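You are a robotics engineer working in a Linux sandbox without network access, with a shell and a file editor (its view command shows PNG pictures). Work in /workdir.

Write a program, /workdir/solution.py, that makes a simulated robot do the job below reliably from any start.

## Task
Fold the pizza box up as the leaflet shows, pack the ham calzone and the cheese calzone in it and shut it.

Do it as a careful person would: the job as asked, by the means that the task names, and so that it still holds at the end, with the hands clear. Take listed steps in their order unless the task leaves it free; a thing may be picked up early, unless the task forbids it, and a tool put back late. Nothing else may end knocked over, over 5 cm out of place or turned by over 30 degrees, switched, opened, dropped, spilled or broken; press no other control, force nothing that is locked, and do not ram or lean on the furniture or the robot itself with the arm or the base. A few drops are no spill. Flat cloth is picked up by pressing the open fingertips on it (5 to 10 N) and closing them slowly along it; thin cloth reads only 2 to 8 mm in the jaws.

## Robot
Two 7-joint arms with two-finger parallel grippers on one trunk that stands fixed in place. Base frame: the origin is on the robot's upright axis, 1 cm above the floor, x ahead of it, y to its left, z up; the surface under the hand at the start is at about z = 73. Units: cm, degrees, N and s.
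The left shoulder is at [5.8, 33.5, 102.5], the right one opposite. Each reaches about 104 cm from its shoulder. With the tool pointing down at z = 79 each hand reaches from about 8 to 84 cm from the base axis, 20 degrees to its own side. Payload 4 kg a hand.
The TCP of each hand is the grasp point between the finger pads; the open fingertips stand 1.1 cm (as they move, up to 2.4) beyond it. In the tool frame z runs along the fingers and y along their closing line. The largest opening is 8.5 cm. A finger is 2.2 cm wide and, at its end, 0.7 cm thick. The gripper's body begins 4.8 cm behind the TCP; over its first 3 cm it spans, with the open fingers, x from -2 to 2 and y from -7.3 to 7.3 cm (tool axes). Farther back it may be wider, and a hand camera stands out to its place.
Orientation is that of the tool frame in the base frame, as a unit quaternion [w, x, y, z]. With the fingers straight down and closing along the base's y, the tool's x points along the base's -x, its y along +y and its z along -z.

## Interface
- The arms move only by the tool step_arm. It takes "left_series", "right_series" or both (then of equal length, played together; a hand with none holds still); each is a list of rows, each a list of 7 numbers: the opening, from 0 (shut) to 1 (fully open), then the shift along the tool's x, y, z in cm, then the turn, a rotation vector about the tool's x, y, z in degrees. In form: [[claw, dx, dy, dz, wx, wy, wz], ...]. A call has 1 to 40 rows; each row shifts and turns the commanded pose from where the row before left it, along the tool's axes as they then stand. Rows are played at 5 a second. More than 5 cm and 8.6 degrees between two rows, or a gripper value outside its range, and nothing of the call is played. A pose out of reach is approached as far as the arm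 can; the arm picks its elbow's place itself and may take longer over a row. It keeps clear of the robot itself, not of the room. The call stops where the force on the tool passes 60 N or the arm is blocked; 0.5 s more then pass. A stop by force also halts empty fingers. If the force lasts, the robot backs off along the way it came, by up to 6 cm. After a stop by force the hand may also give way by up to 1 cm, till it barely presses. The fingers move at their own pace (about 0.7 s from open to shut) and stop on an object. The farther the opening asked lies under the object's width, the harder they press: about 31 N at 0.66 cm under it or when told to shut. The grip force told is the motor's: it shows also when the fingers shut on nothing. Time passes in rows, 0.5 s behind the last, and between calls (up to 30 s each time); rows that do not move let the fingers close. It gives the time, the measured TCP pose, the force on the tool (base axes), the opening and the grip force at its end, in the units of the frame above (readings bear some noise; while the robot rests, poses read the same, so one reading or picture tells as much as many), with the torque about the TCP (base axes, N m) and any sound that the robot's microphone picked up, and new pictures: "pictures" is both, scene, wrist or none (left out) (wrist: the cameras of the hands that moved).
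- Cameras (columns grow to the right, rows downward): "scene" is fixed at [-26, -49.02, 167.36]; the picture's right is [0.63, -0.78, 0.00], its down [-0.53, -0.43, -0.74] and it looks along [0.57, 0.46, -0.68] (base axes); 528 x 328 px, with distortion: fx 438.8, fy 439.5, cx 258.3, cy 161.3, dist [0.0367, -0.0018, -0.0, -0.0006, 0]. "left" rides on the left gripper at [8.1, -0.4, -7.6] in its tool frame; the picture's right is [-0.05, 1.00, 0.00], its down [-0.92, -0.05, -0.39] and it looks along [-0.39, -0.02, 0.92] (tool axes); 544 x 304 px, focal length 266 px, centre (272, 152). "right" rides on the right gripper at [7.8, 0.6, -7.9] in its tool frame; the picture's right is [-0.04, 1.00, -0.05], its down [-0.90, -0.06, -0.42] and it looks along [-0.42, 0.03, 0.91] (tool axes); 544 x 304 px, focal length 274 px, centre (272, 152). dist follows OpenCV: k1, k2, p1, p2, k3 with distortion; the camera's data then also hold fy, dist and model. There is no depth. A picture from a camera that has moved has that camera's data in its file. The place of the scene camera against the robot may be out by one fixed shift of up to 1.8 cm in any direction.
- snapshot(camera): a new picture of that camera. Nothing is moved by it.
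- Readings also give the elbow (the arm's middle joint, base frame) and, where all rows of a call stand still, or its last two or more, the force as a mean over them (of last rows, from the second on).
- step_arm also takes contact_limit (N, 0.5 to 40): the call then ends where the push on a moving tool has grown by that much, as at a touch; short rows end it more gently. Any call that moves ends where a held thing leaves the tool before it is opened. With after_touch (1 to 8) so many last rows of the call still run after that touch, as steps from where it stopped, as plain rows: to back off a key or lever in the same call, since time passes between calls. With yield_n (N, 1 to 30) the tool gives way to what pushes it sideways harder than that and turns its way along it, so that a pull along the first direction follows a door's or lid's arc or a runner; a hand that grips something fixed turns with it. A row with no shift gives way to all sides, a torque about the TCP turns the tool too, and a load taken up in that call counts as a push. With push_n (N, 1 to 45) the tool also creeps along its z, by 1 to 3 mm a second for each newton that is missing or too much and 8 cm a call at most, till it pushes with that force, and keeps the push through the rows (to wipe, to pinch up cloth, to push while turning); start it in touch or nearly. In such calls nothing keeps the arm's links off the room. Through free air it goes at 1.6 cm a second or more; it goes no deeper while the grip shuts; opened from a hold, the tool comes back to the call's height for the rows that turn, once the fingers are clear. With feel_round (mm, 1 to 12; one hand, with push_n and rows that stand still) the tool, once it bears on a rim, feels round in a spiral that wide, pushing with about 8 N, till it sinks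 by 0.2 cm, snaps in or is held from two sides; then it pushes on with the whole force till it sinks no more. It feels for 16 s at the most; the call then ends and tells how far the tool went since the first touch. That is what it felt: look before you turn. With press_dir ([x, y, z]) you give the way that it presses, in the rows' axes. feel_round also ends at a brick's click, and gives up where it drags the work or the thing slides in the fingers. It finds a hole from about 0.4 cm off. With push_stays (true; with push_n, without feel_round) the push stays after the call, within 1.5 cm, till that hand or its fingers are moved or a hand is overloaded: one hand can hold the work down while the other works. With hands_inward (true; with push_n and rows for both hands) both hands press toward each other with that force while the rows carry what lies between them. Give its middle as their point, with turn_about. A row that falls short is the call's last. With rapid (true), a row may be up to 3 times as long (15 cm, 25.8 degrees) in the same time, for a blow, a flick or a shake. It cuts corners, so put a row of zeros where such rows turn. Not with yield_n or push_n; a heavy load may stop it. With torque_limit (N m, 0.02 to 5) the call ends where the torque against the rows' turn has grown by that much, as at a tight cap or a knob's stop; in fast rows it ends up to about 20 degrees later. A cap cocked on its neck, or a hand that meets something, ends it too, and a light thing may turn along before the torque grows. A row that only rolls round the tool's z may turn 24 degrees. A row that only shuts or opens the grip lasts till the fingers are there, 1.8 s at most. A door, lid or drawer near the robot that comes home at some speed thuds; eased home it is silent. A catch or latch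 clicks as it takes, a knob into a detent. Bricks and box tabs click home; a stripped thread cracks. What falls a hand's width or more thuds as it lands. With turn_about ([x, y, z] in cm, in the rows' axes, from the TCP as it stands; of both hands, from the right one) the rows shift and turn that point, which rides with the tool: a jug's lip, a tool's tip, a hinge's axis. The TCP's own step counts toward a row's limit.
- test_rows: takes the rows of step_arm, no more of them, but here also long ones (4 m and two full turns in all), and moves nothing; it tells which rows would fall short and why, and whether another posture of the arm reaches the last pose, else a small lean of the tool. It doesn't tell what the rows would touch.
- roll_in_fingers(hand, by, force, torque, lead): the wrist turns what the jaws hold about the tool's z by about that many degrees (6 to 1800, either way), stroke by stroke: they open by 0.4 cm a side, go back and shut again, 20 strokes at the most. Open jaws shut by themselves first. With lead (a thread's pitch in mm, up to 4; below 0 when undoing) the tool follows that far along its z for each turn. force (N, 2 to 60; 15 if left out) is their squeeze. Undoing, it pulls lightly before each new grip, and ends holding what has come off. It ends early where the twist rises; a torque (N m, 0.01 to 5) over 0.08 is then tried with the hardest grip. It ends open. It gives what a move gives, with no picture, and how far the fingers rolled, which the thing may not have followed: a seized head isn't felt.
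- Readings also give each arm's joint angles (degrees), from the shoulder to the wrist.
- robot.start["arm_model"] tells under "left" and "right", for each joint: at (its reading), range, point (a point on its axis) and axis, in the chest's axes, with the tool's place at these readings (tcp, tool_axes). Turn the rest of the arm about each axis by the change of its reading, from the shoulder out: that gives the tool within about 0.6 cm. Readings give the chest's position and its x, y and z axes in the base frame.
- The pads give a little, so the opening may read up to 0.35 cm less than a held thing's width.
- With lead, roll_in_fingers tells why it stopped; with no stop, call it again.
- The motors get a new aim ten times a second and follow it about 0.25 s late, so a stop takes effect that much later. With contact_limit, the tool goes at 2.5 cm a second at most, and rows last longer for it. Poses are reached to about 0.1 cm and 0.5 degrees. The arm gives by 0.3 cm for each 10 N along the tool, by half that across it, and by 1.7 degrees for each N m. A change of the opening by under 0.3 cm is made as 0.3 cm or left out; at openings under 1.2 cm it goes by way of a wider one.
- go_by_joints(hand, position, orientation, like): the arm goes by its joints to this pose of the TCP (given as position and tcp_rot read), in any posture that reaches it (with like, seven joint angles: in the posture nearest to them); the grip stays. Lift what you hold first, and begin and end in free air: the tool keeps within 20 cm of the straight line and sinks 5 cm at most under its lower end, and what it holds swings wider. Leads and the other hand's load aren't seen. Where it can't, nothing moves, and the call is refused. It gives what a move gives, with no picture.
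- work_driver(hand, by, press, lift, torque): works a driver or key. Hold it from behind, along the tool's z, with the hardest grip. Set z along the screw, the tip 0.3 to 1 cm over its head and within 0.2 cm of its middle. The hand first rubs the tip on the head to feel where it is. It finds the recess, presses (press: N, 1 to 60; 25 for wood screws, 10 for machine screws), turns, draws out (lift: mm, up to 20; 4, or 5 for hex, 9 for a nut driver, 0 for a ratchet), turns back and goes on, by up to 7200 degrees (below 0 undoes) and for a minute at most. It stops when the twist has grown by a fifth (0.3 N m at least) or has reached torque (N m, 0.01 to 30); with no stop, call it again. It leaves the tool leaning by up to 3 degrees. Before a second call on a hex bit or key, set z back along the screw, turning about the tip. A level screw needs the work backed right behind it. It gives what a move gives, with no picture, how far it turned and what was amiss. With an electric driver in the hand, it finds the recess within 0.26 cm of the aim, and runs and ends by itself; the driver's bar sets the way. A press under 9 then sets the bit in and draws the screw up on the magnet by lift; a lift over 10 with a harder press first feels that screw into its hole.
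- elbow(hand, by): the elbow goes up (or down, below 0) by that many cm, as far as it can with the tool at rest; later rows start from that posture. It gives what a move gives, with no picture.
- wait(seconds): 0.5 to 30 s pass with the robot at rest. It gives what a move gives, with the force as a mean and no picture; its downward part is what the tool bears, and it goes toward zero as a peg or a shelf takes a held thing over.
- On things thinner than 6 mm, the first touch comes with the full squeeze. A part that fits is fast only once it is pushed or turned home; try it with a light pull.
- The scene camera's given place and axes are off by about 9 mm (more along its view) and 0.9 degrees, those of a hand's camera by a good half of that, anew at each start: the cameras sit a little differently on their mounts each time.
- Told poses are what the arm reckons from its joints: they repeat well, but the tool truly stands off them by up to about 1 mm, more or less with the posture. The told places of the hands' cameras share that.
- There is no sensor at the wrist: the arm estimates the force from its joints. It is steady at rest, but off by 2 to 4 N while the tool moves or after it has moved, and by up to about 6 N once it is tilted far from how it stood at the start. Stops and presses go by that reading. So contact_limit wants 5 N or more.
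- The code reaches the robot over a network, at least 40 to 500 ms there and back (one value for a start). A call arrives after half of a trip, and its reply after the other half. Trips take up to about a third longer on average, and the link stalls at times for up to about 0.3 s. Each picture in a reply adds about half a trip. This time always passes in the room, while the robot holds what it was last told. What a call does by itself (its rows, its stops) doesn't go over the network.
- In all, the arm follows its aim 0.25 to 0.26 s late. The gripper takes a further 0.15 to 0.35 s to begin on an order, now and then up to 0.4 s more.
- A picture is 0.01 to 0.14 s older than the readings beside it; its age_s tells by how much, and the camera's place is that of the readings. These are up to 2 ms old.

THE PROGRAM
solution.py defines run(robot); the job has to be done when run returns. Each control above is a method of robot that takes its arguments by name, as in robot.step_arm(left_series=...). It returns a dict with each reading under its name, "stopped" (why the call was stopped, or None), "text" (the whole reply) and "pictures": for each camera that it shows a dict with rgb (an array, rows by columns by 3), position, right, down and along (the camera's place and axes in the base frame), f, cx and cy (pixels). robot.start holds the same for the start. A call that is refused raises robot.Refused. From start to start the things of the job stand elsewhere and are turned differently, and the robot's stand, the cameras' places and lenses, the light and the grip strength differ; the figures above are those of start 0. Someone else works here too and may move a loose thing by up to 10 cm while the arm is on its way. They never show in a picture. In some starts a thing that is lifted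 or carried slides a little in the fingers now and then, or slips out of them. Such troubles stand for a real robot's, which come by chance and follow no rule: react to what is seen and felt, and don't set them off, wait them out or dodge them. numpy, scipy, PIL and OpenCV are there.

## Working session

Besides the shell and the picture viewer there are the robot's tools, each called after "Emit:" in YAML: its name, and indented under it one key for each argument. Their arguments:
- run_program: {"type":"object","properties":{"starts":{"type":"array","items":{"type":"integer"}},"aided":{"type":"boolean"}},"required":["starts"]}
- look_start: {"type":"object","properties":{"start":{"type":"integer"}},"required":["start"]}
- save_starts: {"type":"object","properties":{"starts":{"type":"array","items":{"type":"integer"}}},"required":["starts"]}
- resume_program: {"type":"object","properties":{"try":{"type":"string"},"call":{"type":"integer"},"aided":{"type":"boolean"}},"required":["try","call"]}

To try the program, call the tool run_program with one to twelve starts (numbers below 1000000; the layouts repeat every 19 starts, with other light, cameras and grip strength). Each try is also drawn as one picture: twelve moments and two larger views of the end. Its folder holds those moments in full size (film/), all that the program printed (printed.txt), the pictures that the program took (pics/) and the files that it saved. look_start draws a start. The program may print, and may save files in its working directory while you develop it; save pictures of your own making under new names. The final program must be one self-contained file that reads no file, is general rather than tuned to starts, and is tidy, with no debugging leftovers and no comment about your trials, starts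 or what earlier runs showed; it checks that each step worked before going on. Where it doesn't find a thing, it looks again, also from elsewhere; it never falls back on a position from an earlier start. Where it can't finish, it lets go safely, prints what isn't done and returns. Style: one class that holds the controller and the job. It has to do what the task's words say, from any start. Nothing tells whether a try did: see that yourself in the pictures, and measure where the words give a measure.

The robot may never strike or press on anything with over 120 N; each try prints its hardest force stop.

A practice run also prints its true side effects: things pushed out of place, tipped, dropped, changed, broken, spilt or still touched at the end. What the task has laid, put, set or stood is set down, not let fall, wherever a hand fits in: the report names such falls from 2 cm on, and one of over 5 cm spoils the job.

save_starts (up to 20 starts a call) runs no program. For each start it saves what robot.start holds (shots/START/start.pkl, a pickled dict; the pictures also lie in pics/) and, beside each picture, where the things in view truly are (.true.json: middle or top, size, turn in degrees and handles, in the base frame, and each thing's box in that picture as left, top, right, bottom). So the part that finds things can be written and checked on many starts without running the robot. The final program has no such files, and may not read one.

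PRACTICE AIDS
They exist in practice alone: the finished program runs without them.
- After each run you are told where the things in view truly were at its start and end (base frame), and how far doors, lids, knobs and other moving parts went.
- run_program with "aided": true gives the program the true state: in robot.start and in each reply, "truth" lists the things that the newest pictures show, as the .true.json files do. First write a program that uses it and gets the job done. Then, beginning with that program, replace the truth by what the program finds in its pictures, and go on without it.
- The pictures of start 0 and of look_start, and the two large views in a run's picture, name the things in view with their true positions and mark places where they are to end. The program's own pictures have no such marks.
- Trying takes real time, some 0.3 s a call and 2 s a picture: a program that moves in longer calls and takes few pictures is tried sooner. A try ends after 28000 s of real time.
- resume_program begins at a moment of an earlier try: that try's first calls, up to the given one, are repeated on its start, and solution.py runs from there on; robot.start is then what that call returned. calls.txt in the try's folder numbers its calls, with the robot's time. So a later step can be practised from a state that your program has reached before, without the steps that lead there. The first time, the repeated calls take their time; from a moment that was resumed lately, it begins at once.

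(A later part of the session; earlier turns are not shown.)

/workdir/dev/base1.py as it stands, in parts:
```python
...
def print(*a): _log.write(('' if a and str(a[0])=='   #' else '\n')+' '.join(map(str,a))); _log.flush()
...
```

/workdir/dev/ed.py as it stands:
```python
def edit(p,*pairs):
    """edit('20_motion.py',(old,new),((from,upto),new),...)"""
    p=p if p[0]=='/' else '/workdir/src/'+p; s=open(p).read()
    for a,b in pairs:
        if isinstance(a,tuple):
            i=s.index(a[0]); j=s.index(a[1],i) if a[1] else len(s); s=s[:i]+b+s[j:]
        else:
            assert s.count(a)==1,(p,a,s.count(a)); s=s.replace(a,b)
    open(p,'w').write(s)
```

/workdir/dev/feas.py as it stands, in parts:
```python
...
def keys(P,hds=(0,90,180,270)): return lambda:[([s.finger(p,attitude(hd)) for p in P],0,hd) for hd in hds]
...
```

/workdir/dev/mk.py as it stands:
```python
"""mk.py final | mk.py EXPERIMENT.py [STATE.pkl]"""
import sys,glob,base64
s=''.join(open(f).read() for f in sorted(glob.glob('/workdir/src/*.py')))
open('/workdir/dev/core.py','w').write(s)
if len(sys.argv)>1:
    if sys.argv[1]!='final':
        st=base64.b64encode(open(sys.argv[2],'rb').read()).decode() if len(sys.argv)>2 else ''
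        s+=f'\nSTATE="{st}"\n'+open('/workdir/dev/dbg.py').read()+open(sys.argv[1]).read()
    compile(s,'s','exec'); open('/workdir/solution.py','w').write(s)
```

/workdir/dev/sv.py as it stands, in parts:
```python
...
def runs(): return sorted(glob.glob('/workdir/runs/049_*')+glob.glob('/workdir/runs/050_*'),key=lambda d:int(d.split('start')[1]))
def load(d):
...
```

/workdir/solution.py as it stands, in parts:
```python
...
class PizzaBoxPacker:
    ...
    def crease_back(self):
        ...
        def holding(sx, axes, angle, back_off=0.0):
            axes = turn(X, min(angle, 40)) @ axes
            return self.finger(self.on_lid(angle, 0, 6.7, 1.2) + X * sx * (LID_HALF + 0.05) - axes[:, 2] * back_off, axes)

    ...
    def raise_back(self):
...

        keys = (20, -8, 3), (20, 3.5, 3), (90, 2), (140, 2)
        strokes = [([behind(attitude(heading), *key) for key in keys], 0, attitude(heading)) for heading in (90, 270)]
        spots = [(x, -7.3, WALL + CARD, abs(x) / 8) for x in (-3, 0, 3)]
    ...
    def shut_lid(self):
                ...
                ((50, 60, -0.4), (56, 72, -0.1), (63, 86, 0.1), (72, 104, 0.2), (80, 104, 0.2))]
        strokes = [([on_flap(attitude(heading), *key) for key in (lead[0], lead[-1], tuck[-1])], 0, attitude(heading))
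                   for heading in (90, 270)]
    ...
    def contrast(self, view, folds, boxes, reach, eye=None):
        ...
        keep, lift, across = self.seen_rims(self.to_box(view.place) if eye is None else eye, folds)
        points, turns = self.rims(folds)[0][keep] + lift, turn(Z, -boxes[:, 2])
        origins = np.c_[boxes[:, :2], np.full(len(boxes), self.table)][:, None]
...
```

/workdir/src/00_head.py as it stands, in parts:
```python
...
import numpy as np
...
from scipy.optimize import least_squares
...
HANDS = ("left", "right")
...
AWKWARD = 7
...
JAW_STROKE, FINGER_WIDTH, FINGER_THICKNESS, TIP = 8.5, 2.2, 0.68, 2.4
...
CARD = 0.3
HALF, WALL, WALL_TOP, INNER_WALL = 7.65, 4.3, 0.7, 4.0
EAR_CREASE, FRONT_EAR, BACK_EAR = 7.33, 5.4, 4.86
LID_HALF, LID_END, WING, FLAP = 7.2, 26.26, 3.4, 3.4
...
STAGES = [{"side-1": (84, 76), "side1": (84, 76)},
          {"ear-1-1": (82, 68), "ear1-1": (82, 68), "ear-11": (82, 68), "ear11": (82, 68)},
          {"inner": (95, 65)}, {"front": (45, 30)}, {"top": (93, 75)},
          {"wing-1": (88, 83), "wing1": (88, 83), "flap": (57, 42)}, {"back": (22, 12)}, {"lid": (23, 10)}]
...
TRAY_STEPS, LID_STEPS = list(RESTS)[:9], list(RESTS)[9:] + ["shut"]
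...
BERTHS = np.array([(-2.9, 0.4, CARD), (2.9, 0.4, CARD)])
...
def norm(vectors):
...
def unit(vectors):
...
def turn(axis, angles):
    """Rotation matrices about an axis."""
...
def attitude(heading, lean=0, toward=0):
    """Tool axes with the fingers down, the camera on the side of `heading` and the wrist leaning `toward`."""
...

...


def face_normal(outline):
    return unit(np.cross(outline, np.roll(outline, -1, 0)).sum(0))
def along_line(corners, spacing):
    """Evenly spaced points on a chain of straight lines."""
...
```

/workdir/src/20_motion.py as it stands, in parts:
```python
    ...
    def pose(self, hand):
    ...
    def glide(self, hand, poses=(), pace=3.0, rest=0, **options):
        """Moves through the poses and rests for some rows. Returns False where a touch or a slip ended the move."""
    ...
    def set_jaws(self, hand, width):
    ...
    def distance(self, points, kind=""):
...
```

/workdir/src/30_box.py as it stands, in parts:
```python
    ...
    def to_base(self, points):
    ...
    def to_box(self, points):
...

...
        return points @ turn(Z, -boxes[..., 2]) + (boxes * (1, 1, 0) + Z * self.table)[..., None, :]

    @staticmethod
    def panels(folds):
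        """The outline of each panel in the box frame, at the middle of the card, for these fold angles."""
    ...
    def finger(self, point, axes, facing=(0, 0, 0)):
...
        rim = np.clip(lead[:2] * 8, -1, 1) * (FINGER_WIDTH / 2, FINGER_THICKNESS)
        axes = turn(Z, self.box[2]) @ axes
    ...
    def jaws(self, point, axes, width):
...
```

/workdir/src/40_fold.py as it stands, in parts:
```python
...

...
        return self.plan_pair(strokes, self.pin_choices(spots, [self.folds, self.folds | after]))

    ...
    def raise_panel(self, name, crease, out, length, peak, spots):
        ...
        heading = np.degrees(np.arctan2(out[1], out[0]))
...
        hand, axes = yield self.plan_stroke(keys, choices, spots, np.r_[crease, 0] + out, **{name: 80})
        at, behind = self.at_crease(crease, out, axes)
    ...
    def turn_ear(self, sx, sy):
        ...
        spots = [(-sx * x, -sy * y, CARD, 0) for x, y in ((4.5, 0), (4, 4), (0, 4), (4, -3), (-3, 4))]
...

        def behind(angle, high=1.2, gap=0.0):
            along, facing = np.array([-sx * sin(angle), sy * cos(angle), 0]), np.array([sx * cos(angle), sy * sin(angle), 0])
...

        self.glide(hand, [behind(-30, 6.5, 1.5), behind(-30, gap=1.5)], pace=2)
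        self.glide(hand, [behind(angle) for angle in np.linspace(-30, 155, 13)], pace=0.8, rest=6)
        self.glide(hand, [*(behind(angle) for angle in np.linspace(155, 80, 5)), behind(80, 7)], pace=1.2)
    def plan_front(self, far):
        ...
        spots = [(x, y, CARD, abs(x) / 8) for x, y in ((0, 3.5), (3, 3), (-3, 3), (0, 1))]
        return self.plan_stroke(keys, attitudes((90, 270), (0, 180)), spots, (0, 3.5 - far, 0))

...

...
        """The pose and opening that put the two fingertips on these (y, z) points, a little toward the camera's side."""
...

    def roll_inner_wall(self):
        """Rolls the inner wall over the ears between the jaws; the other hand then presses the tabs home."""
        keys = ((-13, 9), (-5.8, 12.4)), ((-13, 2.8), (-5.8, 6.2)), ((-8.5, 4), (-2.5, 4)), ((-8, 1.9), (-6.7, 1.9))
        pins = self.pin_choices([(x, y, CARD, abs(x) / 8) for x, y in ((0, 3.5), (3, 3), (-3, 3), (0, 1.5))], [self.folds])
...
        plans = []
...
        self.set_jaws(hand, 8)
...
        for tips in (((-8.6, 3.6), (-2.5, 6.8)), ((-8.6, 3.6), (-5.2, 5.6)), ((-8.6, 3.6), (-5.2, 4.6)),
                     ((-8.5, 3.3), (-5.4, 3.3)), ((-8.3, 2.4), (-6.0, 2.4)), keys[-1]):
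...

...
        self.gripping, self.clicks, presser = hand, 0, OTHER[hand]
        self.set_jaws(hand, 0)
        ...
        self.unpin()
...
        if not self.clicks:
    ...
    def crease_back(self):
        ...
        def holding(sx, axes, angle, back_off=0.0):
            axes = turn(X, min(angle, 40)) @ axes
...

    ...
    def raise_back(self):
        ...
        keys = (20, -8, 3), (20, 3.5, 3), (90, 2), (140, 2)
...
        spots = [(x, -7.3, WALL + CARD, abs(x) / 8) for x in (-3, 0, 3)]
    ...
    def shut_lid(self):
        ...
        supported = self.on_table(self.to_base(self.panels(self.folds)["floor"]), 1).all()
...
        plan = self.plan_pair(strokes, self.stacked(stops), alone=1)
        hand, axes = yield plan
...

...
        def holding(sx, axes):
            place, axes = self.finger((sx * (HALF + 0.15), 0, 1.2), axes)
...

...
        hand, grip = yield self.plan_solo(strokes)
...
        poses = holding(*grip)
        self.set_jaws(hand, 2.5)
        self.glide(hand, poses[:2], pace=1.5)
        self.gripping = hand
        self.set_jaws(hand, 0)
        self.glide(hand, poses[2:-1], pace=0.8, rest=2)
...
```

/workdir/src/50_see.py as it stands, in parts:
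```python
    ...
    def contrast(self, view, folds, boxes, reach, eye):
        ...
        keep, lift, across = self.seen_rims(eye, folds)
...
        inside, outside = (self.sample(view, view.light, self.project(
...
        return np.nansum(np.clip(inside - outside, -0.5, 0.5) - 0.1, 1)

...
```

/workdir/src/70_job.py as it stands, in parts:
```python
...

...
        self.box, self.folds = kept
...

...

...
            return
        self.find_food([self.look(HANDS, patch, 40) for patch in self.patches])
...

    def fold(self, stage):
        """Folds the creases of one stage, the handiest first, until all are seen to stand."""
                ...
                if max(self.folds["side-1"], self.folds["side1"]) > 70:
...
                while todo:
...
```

```bash
cd /workdir && python3 - <<'E'
import sys; sys.path.insert(0,'/workdir/dev')
from ed import edit
edit('00_head.py',('def face_normal','''def attitudes(headings, towards, leans=(14, 28)):
    """Choices of tool axes, upright or leaning, each with a cost."""
    return [(attitude(heading, lean, toward), lean / 14) for heading in headings
            for lean, toward in [(0, 0), *product(leans, towards)]]


def face_normal'''),('import gaussian_filter','import gaussian_filter, grey_erosion'))
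edit('30_box.py',(('        """The pose that puts the shut fingers','        rim = np.clip'),'''        """The pose that puts the shut fingers' tip on a box point: its lowest rim, or the one toward `facing`."""
        lead = axes.T @ (facing - Z / 2)
'''))
edit('40_fold.py',
(('    def plan_stroke','        return self.plan_pair'),'''    def plan_stroke(self, points, choices, spots, support, **after):
        """Plans a stroke through box points. The `support` point has to lie on the table."""
        strokes = [([self.finger(point, axes) for point in points], cost, axes)
                   for axes, cost in choices if self.on_table(self.to_base(support))]
'''),
('''        headings = {heading + 90 * i: 2 * (i % 2) for i in range(4)}
        hand, axes = yield self.plan_stroke(keys, headings,''','''        choices = attitudes((heading, heading + 180), (heading - 90, heading + 90))
        hand, axes = yield self.plan_stroke(keys, choices,'''),
('''        hand, axes = yield self.plan_stroke(keys, dict.fromkeys((0, 90, 180, 270), 0), spots, (0, 0, 0))''',
 '''        hand, axes = yield self.plan_stroke(keys, attitudes(range(0, 360, 90), range(0, 360, 90), [14]), spots, (0, 0, 0))'''),
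(('            gap += CARD / 2 + abs','\n        self.glide(hand, [behind(-30, 6.5'),'''            gap += CARD / 2 + abs(facing @ axes)[:2] @ (FINGER_WIDTH / 2, FINGER_THICKNESS) + 3 * max(facing @ axes[:, 2], 0)
            return self.jaws((sx * 7.75, sy * EAR_CREASE, high) + 3.2 * along + gap * facing, axes, 0)
'''),
('self.plan_stroke(keys, {90: 0, 270: 0}, spots','self.plan_stroke(keys, attitudes((90, 270), (0, 180)), spots'),
(('    def astride','    def roll_inner'),'''    def astride(self, outer, inner, axes):
        """The pose and opening that put the two fingertips on these (y, z) points, a little toward the camera's side."""
        span, (y, z) = np.subtract(inner, outer), np.add(inner, outer) / 2
        middle = 2 * axes[0, 0], y, z + abs(axes[2, 0]) * FINGER_WIDTH / 2
        return self.jaws(middle, turn(X, np.degrees(np.arctan2(span[1], span[0]))) @ axes, norm(span))

'''),
(('        def presses','        self.gripping, self.clicks'),'''        presses = {sx: self.pin_choices([(-5 * sx, -7.2, 5, 0)], [self.after("top")]) for sx in (-1, 1)}
        strokes = [([self.astride(*key, axes) for key in keys], cost, axes)
                   for heading in (0, 180) for axes, cost in attitudes([heading], [heading], (12, 24))]
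        plans = []
        for hand, (poses, cost, axes) in product(HANDS, strokes):
            press = self.plan_pair([(poses[-1:], cost, axes)], presses[round(axes[0, 0])], [hand])
            plans.append(self.plan_pair([(poses, cost, axes)] if press.cost < np.inf else [], pins, [hand]))
            plans[-1].cost = max(plans[-1].cost, press.cost) - 1
        hand, axes = yield min(plans, key=lambda plan: plan.cost)
        self.set_jaws(hand, 8)
        self.glide(hand, [self.astride(*keys[1], axes)], pace=2)
        for tips in (((-8.6, 3.6), (-2.5, 6.8)), ((-8.6, 3.6), (-5.2, 5.6)), ((-8.6, 3.6), (-5.2, 4.6)),
                     ((-8.5, 3.3), (-5.4, 3.3)), ((-8.3, 2.4), (-6.0, 2.4)), keys[-1]):
            any(self.glide(hand, [self.astride(*tips, axes)], pace=0.4) for _ in range(3))
        self.seat_tabs(hand, presses[round(axes[0, 0])])

    def seat_tabs(self, hand, pins):
        """Pinches the doubled front wall, and presses on its top with the other hand until the tabs click."""
'''),
('[self.folds])\n\n        presses','[self.folds])\n        presses'),
('        pins = presses(heading)\n',''),
('''        self.glide(presser, [(place - 7 * axes[:, 2] - turn(Z, self.box[2] + heading) @ X * 3, axes)])''',
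 '''        self.glide(presser, [(place - 5 * axes[:, 2] + 2 * unit(place - self.pose(hand)[0]), axes)])'''),
('''            return self.finger(self.on_lid(angle, 0, 6.7, 1.2) + X * sx * (LID_HALF + 0.05) - axes[:, 2] * back_off, axes)''',
 '''            point = self.on_lid(angle, 0, 6.7, 1.2) + X * sx * (LID_HALF + 0.05) - axes[:, 2] * back_off
            return self.jaws(point, axes, 0)[:2]'''),
('''        strokes = [([behind(attitude(heading), *key) for key in keys], 0, attitude(heading)) for heading in (90, 270)]''',
 '''        strokes = [([behind(axes, *key) for key in keys], cost, axes) for axes, cost in attitudes((90, 270), (0, 180))]'''),
(('        strokes = [([on_flap(attitude','        plan = self.plan_pair(strokes, self.stacked'),'''        strokes = [([on_flap(axes, *key) for key in (lead[0], lead[-1], tuck[-1])], cost, axes)
                   for axes, cost in attitudes((90, 270), (0, 180)) if supported]
        stops = [([self.finger((0, HALF + CARD / 2 - 0.4, 3.4), turn(X, -3) @ axes, -Y)], cost / 2, None)
                 for axes, cost in attitudes((90, 270), range(0, 181, 45))]
'''),
(('    def slide_box',None),'''    def slide_box(self, way):
        """Takes a side wall in the jaws and slides the box over the table through a chain of poses."""
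        def holding(sx, axes):
            place, axes = self.finger((sx * (HALF + 0.15), 0, 1.2), axes)
            place, axes = self.to_box(place), turn(Z, -self.box[2]) @ axes
            poses = list(zip(self.spread(way, place[None])[:, 0], turn(Z, way[:, 2]) @ axes))
            return [(poses[0][0] + Z * 7, poses[0][1]), *poses, (poses[-1][0] + Z * 7, poses[-1][1])]

        strokes = [(holding(sx, axes), cost, (sx, axes)) for sx in (-1, 1) if self.folds[f"side{sx}"] > 70
                   for axes, cost in attitudes((90, 270), (90, 270), [20])]
        hand, grip = yield self.plan_solo(strokes)
        way[0] = self.box
        poses = holding(*grip)
        self.set_jaws(hand, 2.5)
        self.glide(hand, poses[:2], pace=1.5)
        self.gripping = hand
        self.set_jaws(hand, 0)
        self.glide(hand, poses[2:-1], pace=0.8, rest=2)
        self.box = way[-1]
'''))
edit('30_box.py',('    @staticmethod\n    def panels','''    def spread(self, boxes, points):
        """Where box points lie in the base frame for each of many poses of the box."""
        return points @ turn(Z, -boxes[..., 2]) + (boxes * (1, 1, 0) + Z * self.table)[..., None, :]

    @staticmethod
    def panels'''))
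edit('50_see.py',(('        points, turns = self.rims(folds)[0][keep]','        return np.nansum'),'''        points = self.rims(folds)[0][keep] + lift
        inside, outside = (self.sample(view, view.light, self.project(
            view, self.spread(boxes, (points + side * across)[::int(reach * 2) + 1]))) for side in (-reach, reach))
'''))
edit('70_job.py',(('    def effort','    def fold'),'''    def effort(self, due, later, box, limit=np.inf):
        """How awkward the steps that are due, and a little the later ones, would be with the box at this pose."""
        kept, self.box, effort = (self.box, self.folds), box, 0
        for name in due + later:
            if effort < limit:
                cost, self.folds = next(self.step(name)).cost, self.after(name)
                effort = max(effort, cost) if name in due else effort + np.clip(cost - AWKWARD + 1, 0, 1)
        self.box, self.folds = kept
        return effort

    def slides(self, spot):
        """Yields ways to slide the box, with their tolls: short ones first that bring a box point in easy reach."""
        card = np.vstack([along_line(outline, 3) for outline in self.panels(self.folds).values()])
        middle = np.array([(0, (card[:, 1].min() + card[:, 1].max()) / 2, 0)])
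        moves = np.moveaxis(np.mgrid[-30:17:2, -36:25:2, -220:221:10], 0, -1)
        boxes = self.box + moves + self.to_base(middle) - self.spread(self.box + moves * Z, middle)[..., 0, :]
        points = self.spread(boxes, card)
        clearances = self.distance(points).min(-1)
        free = (clearances > 1.2) & self.on_table(self.spread(boxes, np.array([(0, -3, 0), (0, 7, 0)])), 4).all(-1)
        steps = norm(np.moveaxis(np.mgrid[-1:2, -1:2, -1:2], 0, -1)) * 0.06
        tolls = np.where(moves.any(-1), 99.0, 0)
        for _ in range(45):
            onward = grey_erosion(tolls, structure=-steps, mode="nearest") + np.maximum(3 - clearances, 0) / 30
            tolls = np.where(free, np.minimum(tolls, onward), tolls)
        reach = np.max([norm((self.spread(boxes, spot[None]) - self.shoulder[hand])[..., 0, :2]) for hand in HANDS], 0)
        ranks = tolls + np.maximum(reach - 60, 0) / 4 + np.maximum(5 - clearances, 0) / 2 + 12 * (~self.on_table(points)).mean(-1)
        padded = np.pad(tolls, 1, constant_values=99)
        while ranks.min() < 99:
            cells = [np.unravel_index(ranks.argmin(), ranks.shape)]
            while tolls[cells[-1]]:
                near = padded[tuple(slice(i, i + 3) for i in cells[-1])] + np.where(steps, steps, 99)
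                cells.append(tuple(np.add(cells[-1], np.unravel_index(near.argmin(), near.shape)) - 1))
            yield np.array([boxes[cell] for cell in cells[::-1]]), tolls[cells[0]]
            ranks += 2 * np.exp(-norm((moves - moves[cells[0]]) / (5, 5, 20)) ** 2)

    def make_reachable(self, due, later):
        """Slides the box to a better place if a step that is due would be awkward where it lies."""
        if self.effort(due, [], self.box) < AWKWARD:
            return
        self.find_food([self.look(HANDS, patch, 40) for patch in self.patches])
        best, best_way = self.effort(due, later, self.box), None
        spot = Y * (-3 if due[0] in TRAY_STEPS else 3 if self.folds["flap"] else 17)
        for tries, (way, toll) in enumerate(self.slides(spot)):
            if tries > (12 if best < AWKWARD else 50):
                break
            if next(self.slide_box(way)).cost < AWKWARD:
                effort = self.effort(due, later, way[-1], best - toll) + toll
                if effort < best:
                    best, best_way = effort, way
        if best_way is not None:
            self.perform(self.slide_box(best_way))
            self.inspect()

'''),('self.make_reachable(todo + later)','self.make_reachable(todo, later)'))
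E
python3 dev/mk.py; cat > dev/feas2.py <<'E'
from sv import *
class Dry(PizzaBoxPacker):
    def find_food(s,v): pass
    def look(s,*a): pass
    def inspect(s,*a): pass
    def perform(s,step,plan=None):
        plan=plan or next(step)
        if plan.cost==np.inf: raise RuntimeError('out of reach')
        L=step.gi_frame.f_locals; lean=np.degrees(np.arccos(-plan.poses[-1][1][2,2]))
        if 'way' in L: s.box=L['way'][-1]; s.o+=f' MOVE{plan.hand[0]}{s.box.round().astype(int)}'
        else: s.o+=f' {plan.hand[0]}{plan.cost:.1f}'+"'"*round(lean/14)
if __name__=='__main__':
 for d in runs():
    i,s,V,T,B=load(d)
    if str(i) not in sys.argv[1:]: continue
    s.__class__=Dry; s.o=f'{i} {s.box.round().astype(int)}'; t=time.time()
    try:
        for st in STAGES: s.fold(st); s.o+=' |'
        s.make_reachable(['shut'],[]); s.perform(s.step('shut'))
    except RuntimeError as e: s.o+=str(e)
    C=[SimpleNamespace(place=np.array([*T[k]['centre'][:2],s.table+1]),yaw=T[k]['yaw']) for k in ('ham calzone','cheese calzone')]
    s.obstacles={k:v for k,v in s.obstacles.items() if 'food' not in k}
    P=[s.plan_carry(c,b,[o]) for c,o in (C,C[::-1]) for b in BERTHS]
    print(s.o,'PACK',*[f'{p.hand[0]}{p.cost:.1f}/{np.degrees(np.arccos(-p.tag[0][2,2])):.0f}' if p.cost<99 else '-' for p in P],f'{time.time()-t:.0f}s',flush=True)
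E
cat > dev/feas2.sh <<'E'
cd /workdir/dev; export OMP_NUM_THREADS=1; (timeout 1500 python3 feas2.py 0 1 2 3 4 5 7 > /tmp/a.txt 2>&1 & timeout 1500 python3 feas2.py 9 10 11 12 13 14 15 > /tmp/b.txt 2>&1; wait); cat /tmp/a.txt /tmp/b.txt
E
bash dev/feas2.sh
```

```text
/workdir/dev/feas2.py:9: RuntimeWarning: invalid value encountered in arccos
  L=step.gi_frame.f_locals; lean=np.degrees(np.arccos(-plan.poses[-1][1][2,2]))
Traceback (most recent call last):
  File "/workdir/dev/feas2.py", line 18, in <module>
    for st in STAGES: s.fold(st); s.o+=' |'
                      ~~~~~~^^^^
  File "/workdir/dev/core.py", line 1339, in fold
    self.perform(steps[name], plans[name])
    ~~~~~~~~~~~~^^^^^^^^^^^^^^^^^^^^^^^^^^
  File "/workdir/dev/feas2.py", line 11, in perform
    else: s.o+=f' {plan.hand[0]}{plan.cost:.1f}'+"'"*round(lean/14)
                                                     ~~~~~^^^^^^^^^
ValueError: cannot convert float NaN to integer
9 [60 14  9] l2.8 l4.0 | l1.2 l1.3 r1.4 l4.8' | MOVEl[ 54  14 -11] r1.6 | r1.6 | r2.2' | MOVEl[ 57  28 179] l2.8 r3.6'' r3.6 | l3.4' | MOVEl[54  6 -1] l3.3 | l3.9 PACK r4.5/0 r4.5/0 r2.9/15 r3.0/0 31s
10 [ 50  11 -58] l3.0 l4.9' | l0.8 l1.5 r1.7 l1.9 | r1.4 | r1.4 | r2.7'' | l4.3 l5.2' l5.2' | l0.8' | l3.7 | l3.1 PACK r2.8/0 r2.8/0 l5.4/28 l5.2/28 10s
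11 [ 56  26 -97] l2.5 MOVEl[ 56  33 -17] l3.1 | l1.4 l1.6 r2.1' l2.6 | r6.0'' | r4.7'' | l5.9'' | MOVEl[ 70  38 113] l2.2 r3.2' l4.3'' | MOVEl[53 26 -7] l1.2' | l5.4 | MOVEl[60 26 93] l1.8 PACK l3.2/0 l3.2/0 l13.7/15 l13.7/15 35s
12 [ 55  13 -98] l2.7 r4.0 | l1.1 r1.9 l2.2 r3.2 | MOVEl[ 59  14 -68] r1.6 | r1.6 | r3.1' | MOVEl[ 48  -5 -18] l2.7 l3.1 r3.1' | l1.0' | MOVEl[ 51   8 -28] l3.5 | MOVEl[ 52   5 152] l2.2 PACK r2.5/0 r2.5/0 r4.5/15 r4.5/15 36s
13 [  57   15 -101] l2.8 l3.8 | l1.1 l1.6 r2.0' r2.1' | l1.7 | l1.6 | l3.5'' | MOVEr[  52   24 -181] l2.7 r3.2' r3.3 | r1.2' | MOVEl[  49    4 -361] l3.9 | l3.4 PACK r2.5/0 r2.5/0 l9.7/39 l9.7/39 27s
14 [ 52  37 -87] l2.4 MOVEl[ 46  41 -47] r4.4'' | l1.5 r2.2' l2.3 l5.2 | MOVEl[ 47  35 -17] r2.1 | r2.1 | MOVEl[ 50  40 -77] r2.9'' | MOVEl[  65   47 -247] l2.3 r4.0'' r5.0'' | MOVEl[  49   39 -417] l2.5' | MOVEl[  47   34 -387] l4.1 | MOVEl[  48   42 -527] l1.7 PACK l9.3/15 l9.3/15 l6.8/0 l6.8/0 44s
15 [ 61  25 -48] l2.6 MOVEl[55 27 12] l2.8 | l0.9 l1.4 r1.5 l2.1 | r2.9' | r2.9' | r1.9' | MOVEl[ 55  36 192] r2.4 l3.2' r3.5 | MOVEl[57 22 12] l1.0' | l5.7 | l3.2 PACK l3.6/15 l3.6/15 l6.1/28 l6.1/28 34s
```

```bash
cd /workdir && wc -l src/*.py dev/dbg.py dev/mk.py && cat src/00_head.py src/10_init.py
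```

```text
  112 src/00_head.py
   17 src/10_init.py
  280 src/20_motion.py
  146 src/30_box.py
  249 src/40_fold.py
  209 src/50_see.py
  103 src/60_room.py
  231 src/70_job.py
   69 dev/dbg.py
    9 dev/mk.py
 1425 total
"""Folds a pizza box from its blank, packs two calzones in it and shuts it.

One hand pins the card to the table while the other raises a panel by its edge and
bends it well past upright, so that it stays up after springing back.

Units are cm, degrees and N. The box frame has its origin on the table under the middle
of the box's floor, y toward the lid, x to the right and z up.
"""
from contextlib import suppress
from functools import partial
from itertools import product
from types import SimpleNamespace

import cv2
import numpy as np
from scipy.ndimage import gaussian_filter, grey_erosion
from scipy.optimize import least_squares
from scipy.spatial.transform import Rotation

X, Y, Z = np.eye(3)
HANDS = ("left", "right")
OTHER = {"left": "right", "right": "left"}

# The arms: link lengths, joint senses and the joint angles that a plan may use.
UPPER_ARM, FOREARM, WRIST_TO_TCP = 42.08, 31.43, 30.95
JOINT_SENSE = {"left": np.array([-1, 1, 1, 1, 1, 1, 1]), "right": np.array([1, 1, -1, 1, -1, 1, -1])}
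JOINT_LIMIT = np.array([160, 118, 160, 139, 160, 110, 163])
ARM_STIFFNESS = 15
AWKWARD = 7
SWIVELS = np.array([-45, -30, -15, 0, 15, 30, 45])

# The gripper: its stroke, the end face of the shut fingers and balls (x, y, z, radius) that cover it.
JAW_STROKE, FINGER_WIDTH, FINGER_THICKNESS, TIP = 8.5, 2.2, 0.68, 2.4
HAND_BALLS = np.array([
    (0, 0, 1.3, 1.3), (0, 0, -1, 1.7), (0, 1.5, -3.5, 2), (0, -1.5, -3.5, 2), (0, 4.1, -7, 2.4), (0, -4.1, -7, 2.4),
    (0, 0, -8, 3.8), (0, 0, -11.5, 4), (0, 0, -16, 4.6), (0, 0, -21, 4.6), (8, 0, -9, 2.7), (-4, 0, -11, 2.5),
    (5.5, 2.5, -15.5, 2.7), (5.5, -2.5, -15.5, 2.7), (0, 0, -26, 4.7), (0, 0, -31, 5.2)])
RADII = np.r_[HAND_BALLS[:, 3], 4.5, 4.5, 4.5, 4.8, 6, 5.3, 5.3, 5.5]
WRIST_BALL = 14

# The blank: half the floor's width, panel lengths and where the lid's creases lie.
CARD = 0.3
HALF, WALL, WALL_TOP, INNER_WALL = 7.65, 4.3, 0.7, 4.0
EAR_CREASE, FRONT_EAR, BACK_EAR = 7.33, 5.4, 4.86
LID_HALF, LID_END, WING, FLAP = 7.2, 26.26, 3.4, 3.4
LID = LID_END - HALF - WALL

# The creases in the leaflet's order: the angle at which each comes to rest, and the least that will do.
STAGES = [{"side-1": (84, 76), "side1": (84, 76)},
          {"ear-1-1": (82, 68), "ear1-1": (82, 68), "ear-11": (82, 68), "ear11": (82, 68)},
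          {"inner": (95, 65)}, {"front": (45, 30)}, {"top": (93, 75)},
          {"wing-1": (88, 83), "wing1": (88, 83), "flap": (57, 42)}, {"back": (22, 12)}, {"lid": (23, 10)}]
RESTS = {name: rest for stage in STAGES for name, (rest, _) in stage.items()}
FOLLOWERS = {"front": {"top": 7}, "lid": {"back": 46},
             "top": {"side-1": 90, "side1": 90, "ear-1-1": 90, "ear1-1": 90, "front": 89, "inner": 86}}
TRAY_STEPS, LID_STEPS = list(RESTS)[:9], list(RESTS)[9:] + ["shut"]

# The other things: heights that the arms keep above, a calzone's outline and changes of colour that mark edges.
STOVE_HEIGHT, POT_HEIGHT, LEAFLET_HEIGHT, LEAFLET_LEAN, BOARD, CALZONE_HEIGHT = 23, 43, 27, 15, 1.0, 2.5
CALZONE = np.c_[[0, 2.5, 4.7, 5.1, 4.7, 3.6, 1.95, 0, -1.95, -3.6, -4.7, -5.1, -4.7, -2.5, 0],
                [-2.35, -2.3, -2.05, -1.5, 0, 1.2, 2.05, 2.35, 2.05, 1.2, 0, -1.5, -2.05, -2.3, -2.35], np.zeros(15)]
BERTHS = np.array([(-2.9, 0.4, CARD), (2.9, 0.4, CARD)])
BRIGHTER, WARMER = np.array([0.2, 0.4, 0.4]), np.array([1.0, 0, -1])


def cos(angle):
    return np.cos(np.radians(angle))


def sin(angle):
    return np.sin(np.radians(angle))


def norm(vectors):
    return np.linalg.norm(vectors, axis=-1)


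def unit(vectors):
    return vectors / np.maximum(norm(vectors), 1e-9)[..., None]


def turn(axis, angles):
    """Rotation matrices about an axis."""
    vectors = np.radians(angles)[..., None] * np.asarray(axis, float)
    return Rotation.from_rotvec(vectors.reshape(-1, 3)).as_matrix().reshape(vectors.shape + (3,))


def attitude(heading, lean=0, toward=0):
    """Tool axes with the fingers down, the camera on the side of `heading` and the wrist leaning `toward`."""
    return turn([-sin(toward), cos(toward), 0], lean) @ turn(Z, heading) @ np.diag([1.0, -1, -1])


def attitudes(headings, towards, leans=(14, 28)):
    """Choices of tool axes, upright or leaning, each with a cost."""
    return [(attitude(heading, lean, toward), lean / 14) for heading in headings
            for lean, toward in [(0, 0), *product(leans, towards)]]


def face_normal(outline):
    return unit(np.cross(outline, np.roll(outline, -1, 0)).sum(0))


def along_line(corners, spacing):
    """Evenly spaced points on a chain of straight lines."""
    corners = np.asarray(corners, float)
    parts = [np.linspace(a, b, int(norm(b - a) / spacing) + 1, endpoint=False) for a, b in zip(corners, corners[1:])]
    return np.vstack(parts + [corners[-1:]])


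class PizzaBoxPacker:
    """The controller and the job. A step that cannot be done raises RuntimeError."""


    def __init__(self, robot):
        self.robot, self.reading = robot, robot.start
        chest = np.array(robot.start["chest position"])
        self.shoulder = {"left": chest + (6, 33, 0), "right": chest + (6, -33, 0)}
        self.aim = {hand: self.pose(hand) for hand in HANDS}
        self.opening = {hand: min(robot.start[hand + "_width"], JAW_STROKE) for hand in HANDS}
        self.pinning, self.gripping, self.relief, self.clicks = None, None, Z * 3, 0
        self.cameras, self.mounts = {}, {camera: np.zeros(6) for camera in ("scene", *HANDS)}
        for hand, (place, axes) in self.aim.items():
            picture = robot.start["pictures"][hand]
            self.cameras[hand] = (picture["position"] - place) @ axes, unit(picture["along"] @ axes + 0.7 * Z)
        self.table, self.table_middle, self.table_edges, self.obstacles, self.patches = 74.0, None, None, {}, []
        self.box, self.folds = np.zeros(3), dict.fromkeys(RESTS, 0.0)
        points, _, out, _ = self.rims(self.folds)
        self.cut = np.isinf(self.first_hit(self.panels(self.folds).values(), Z * 99, points + 0.05 * out))
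```

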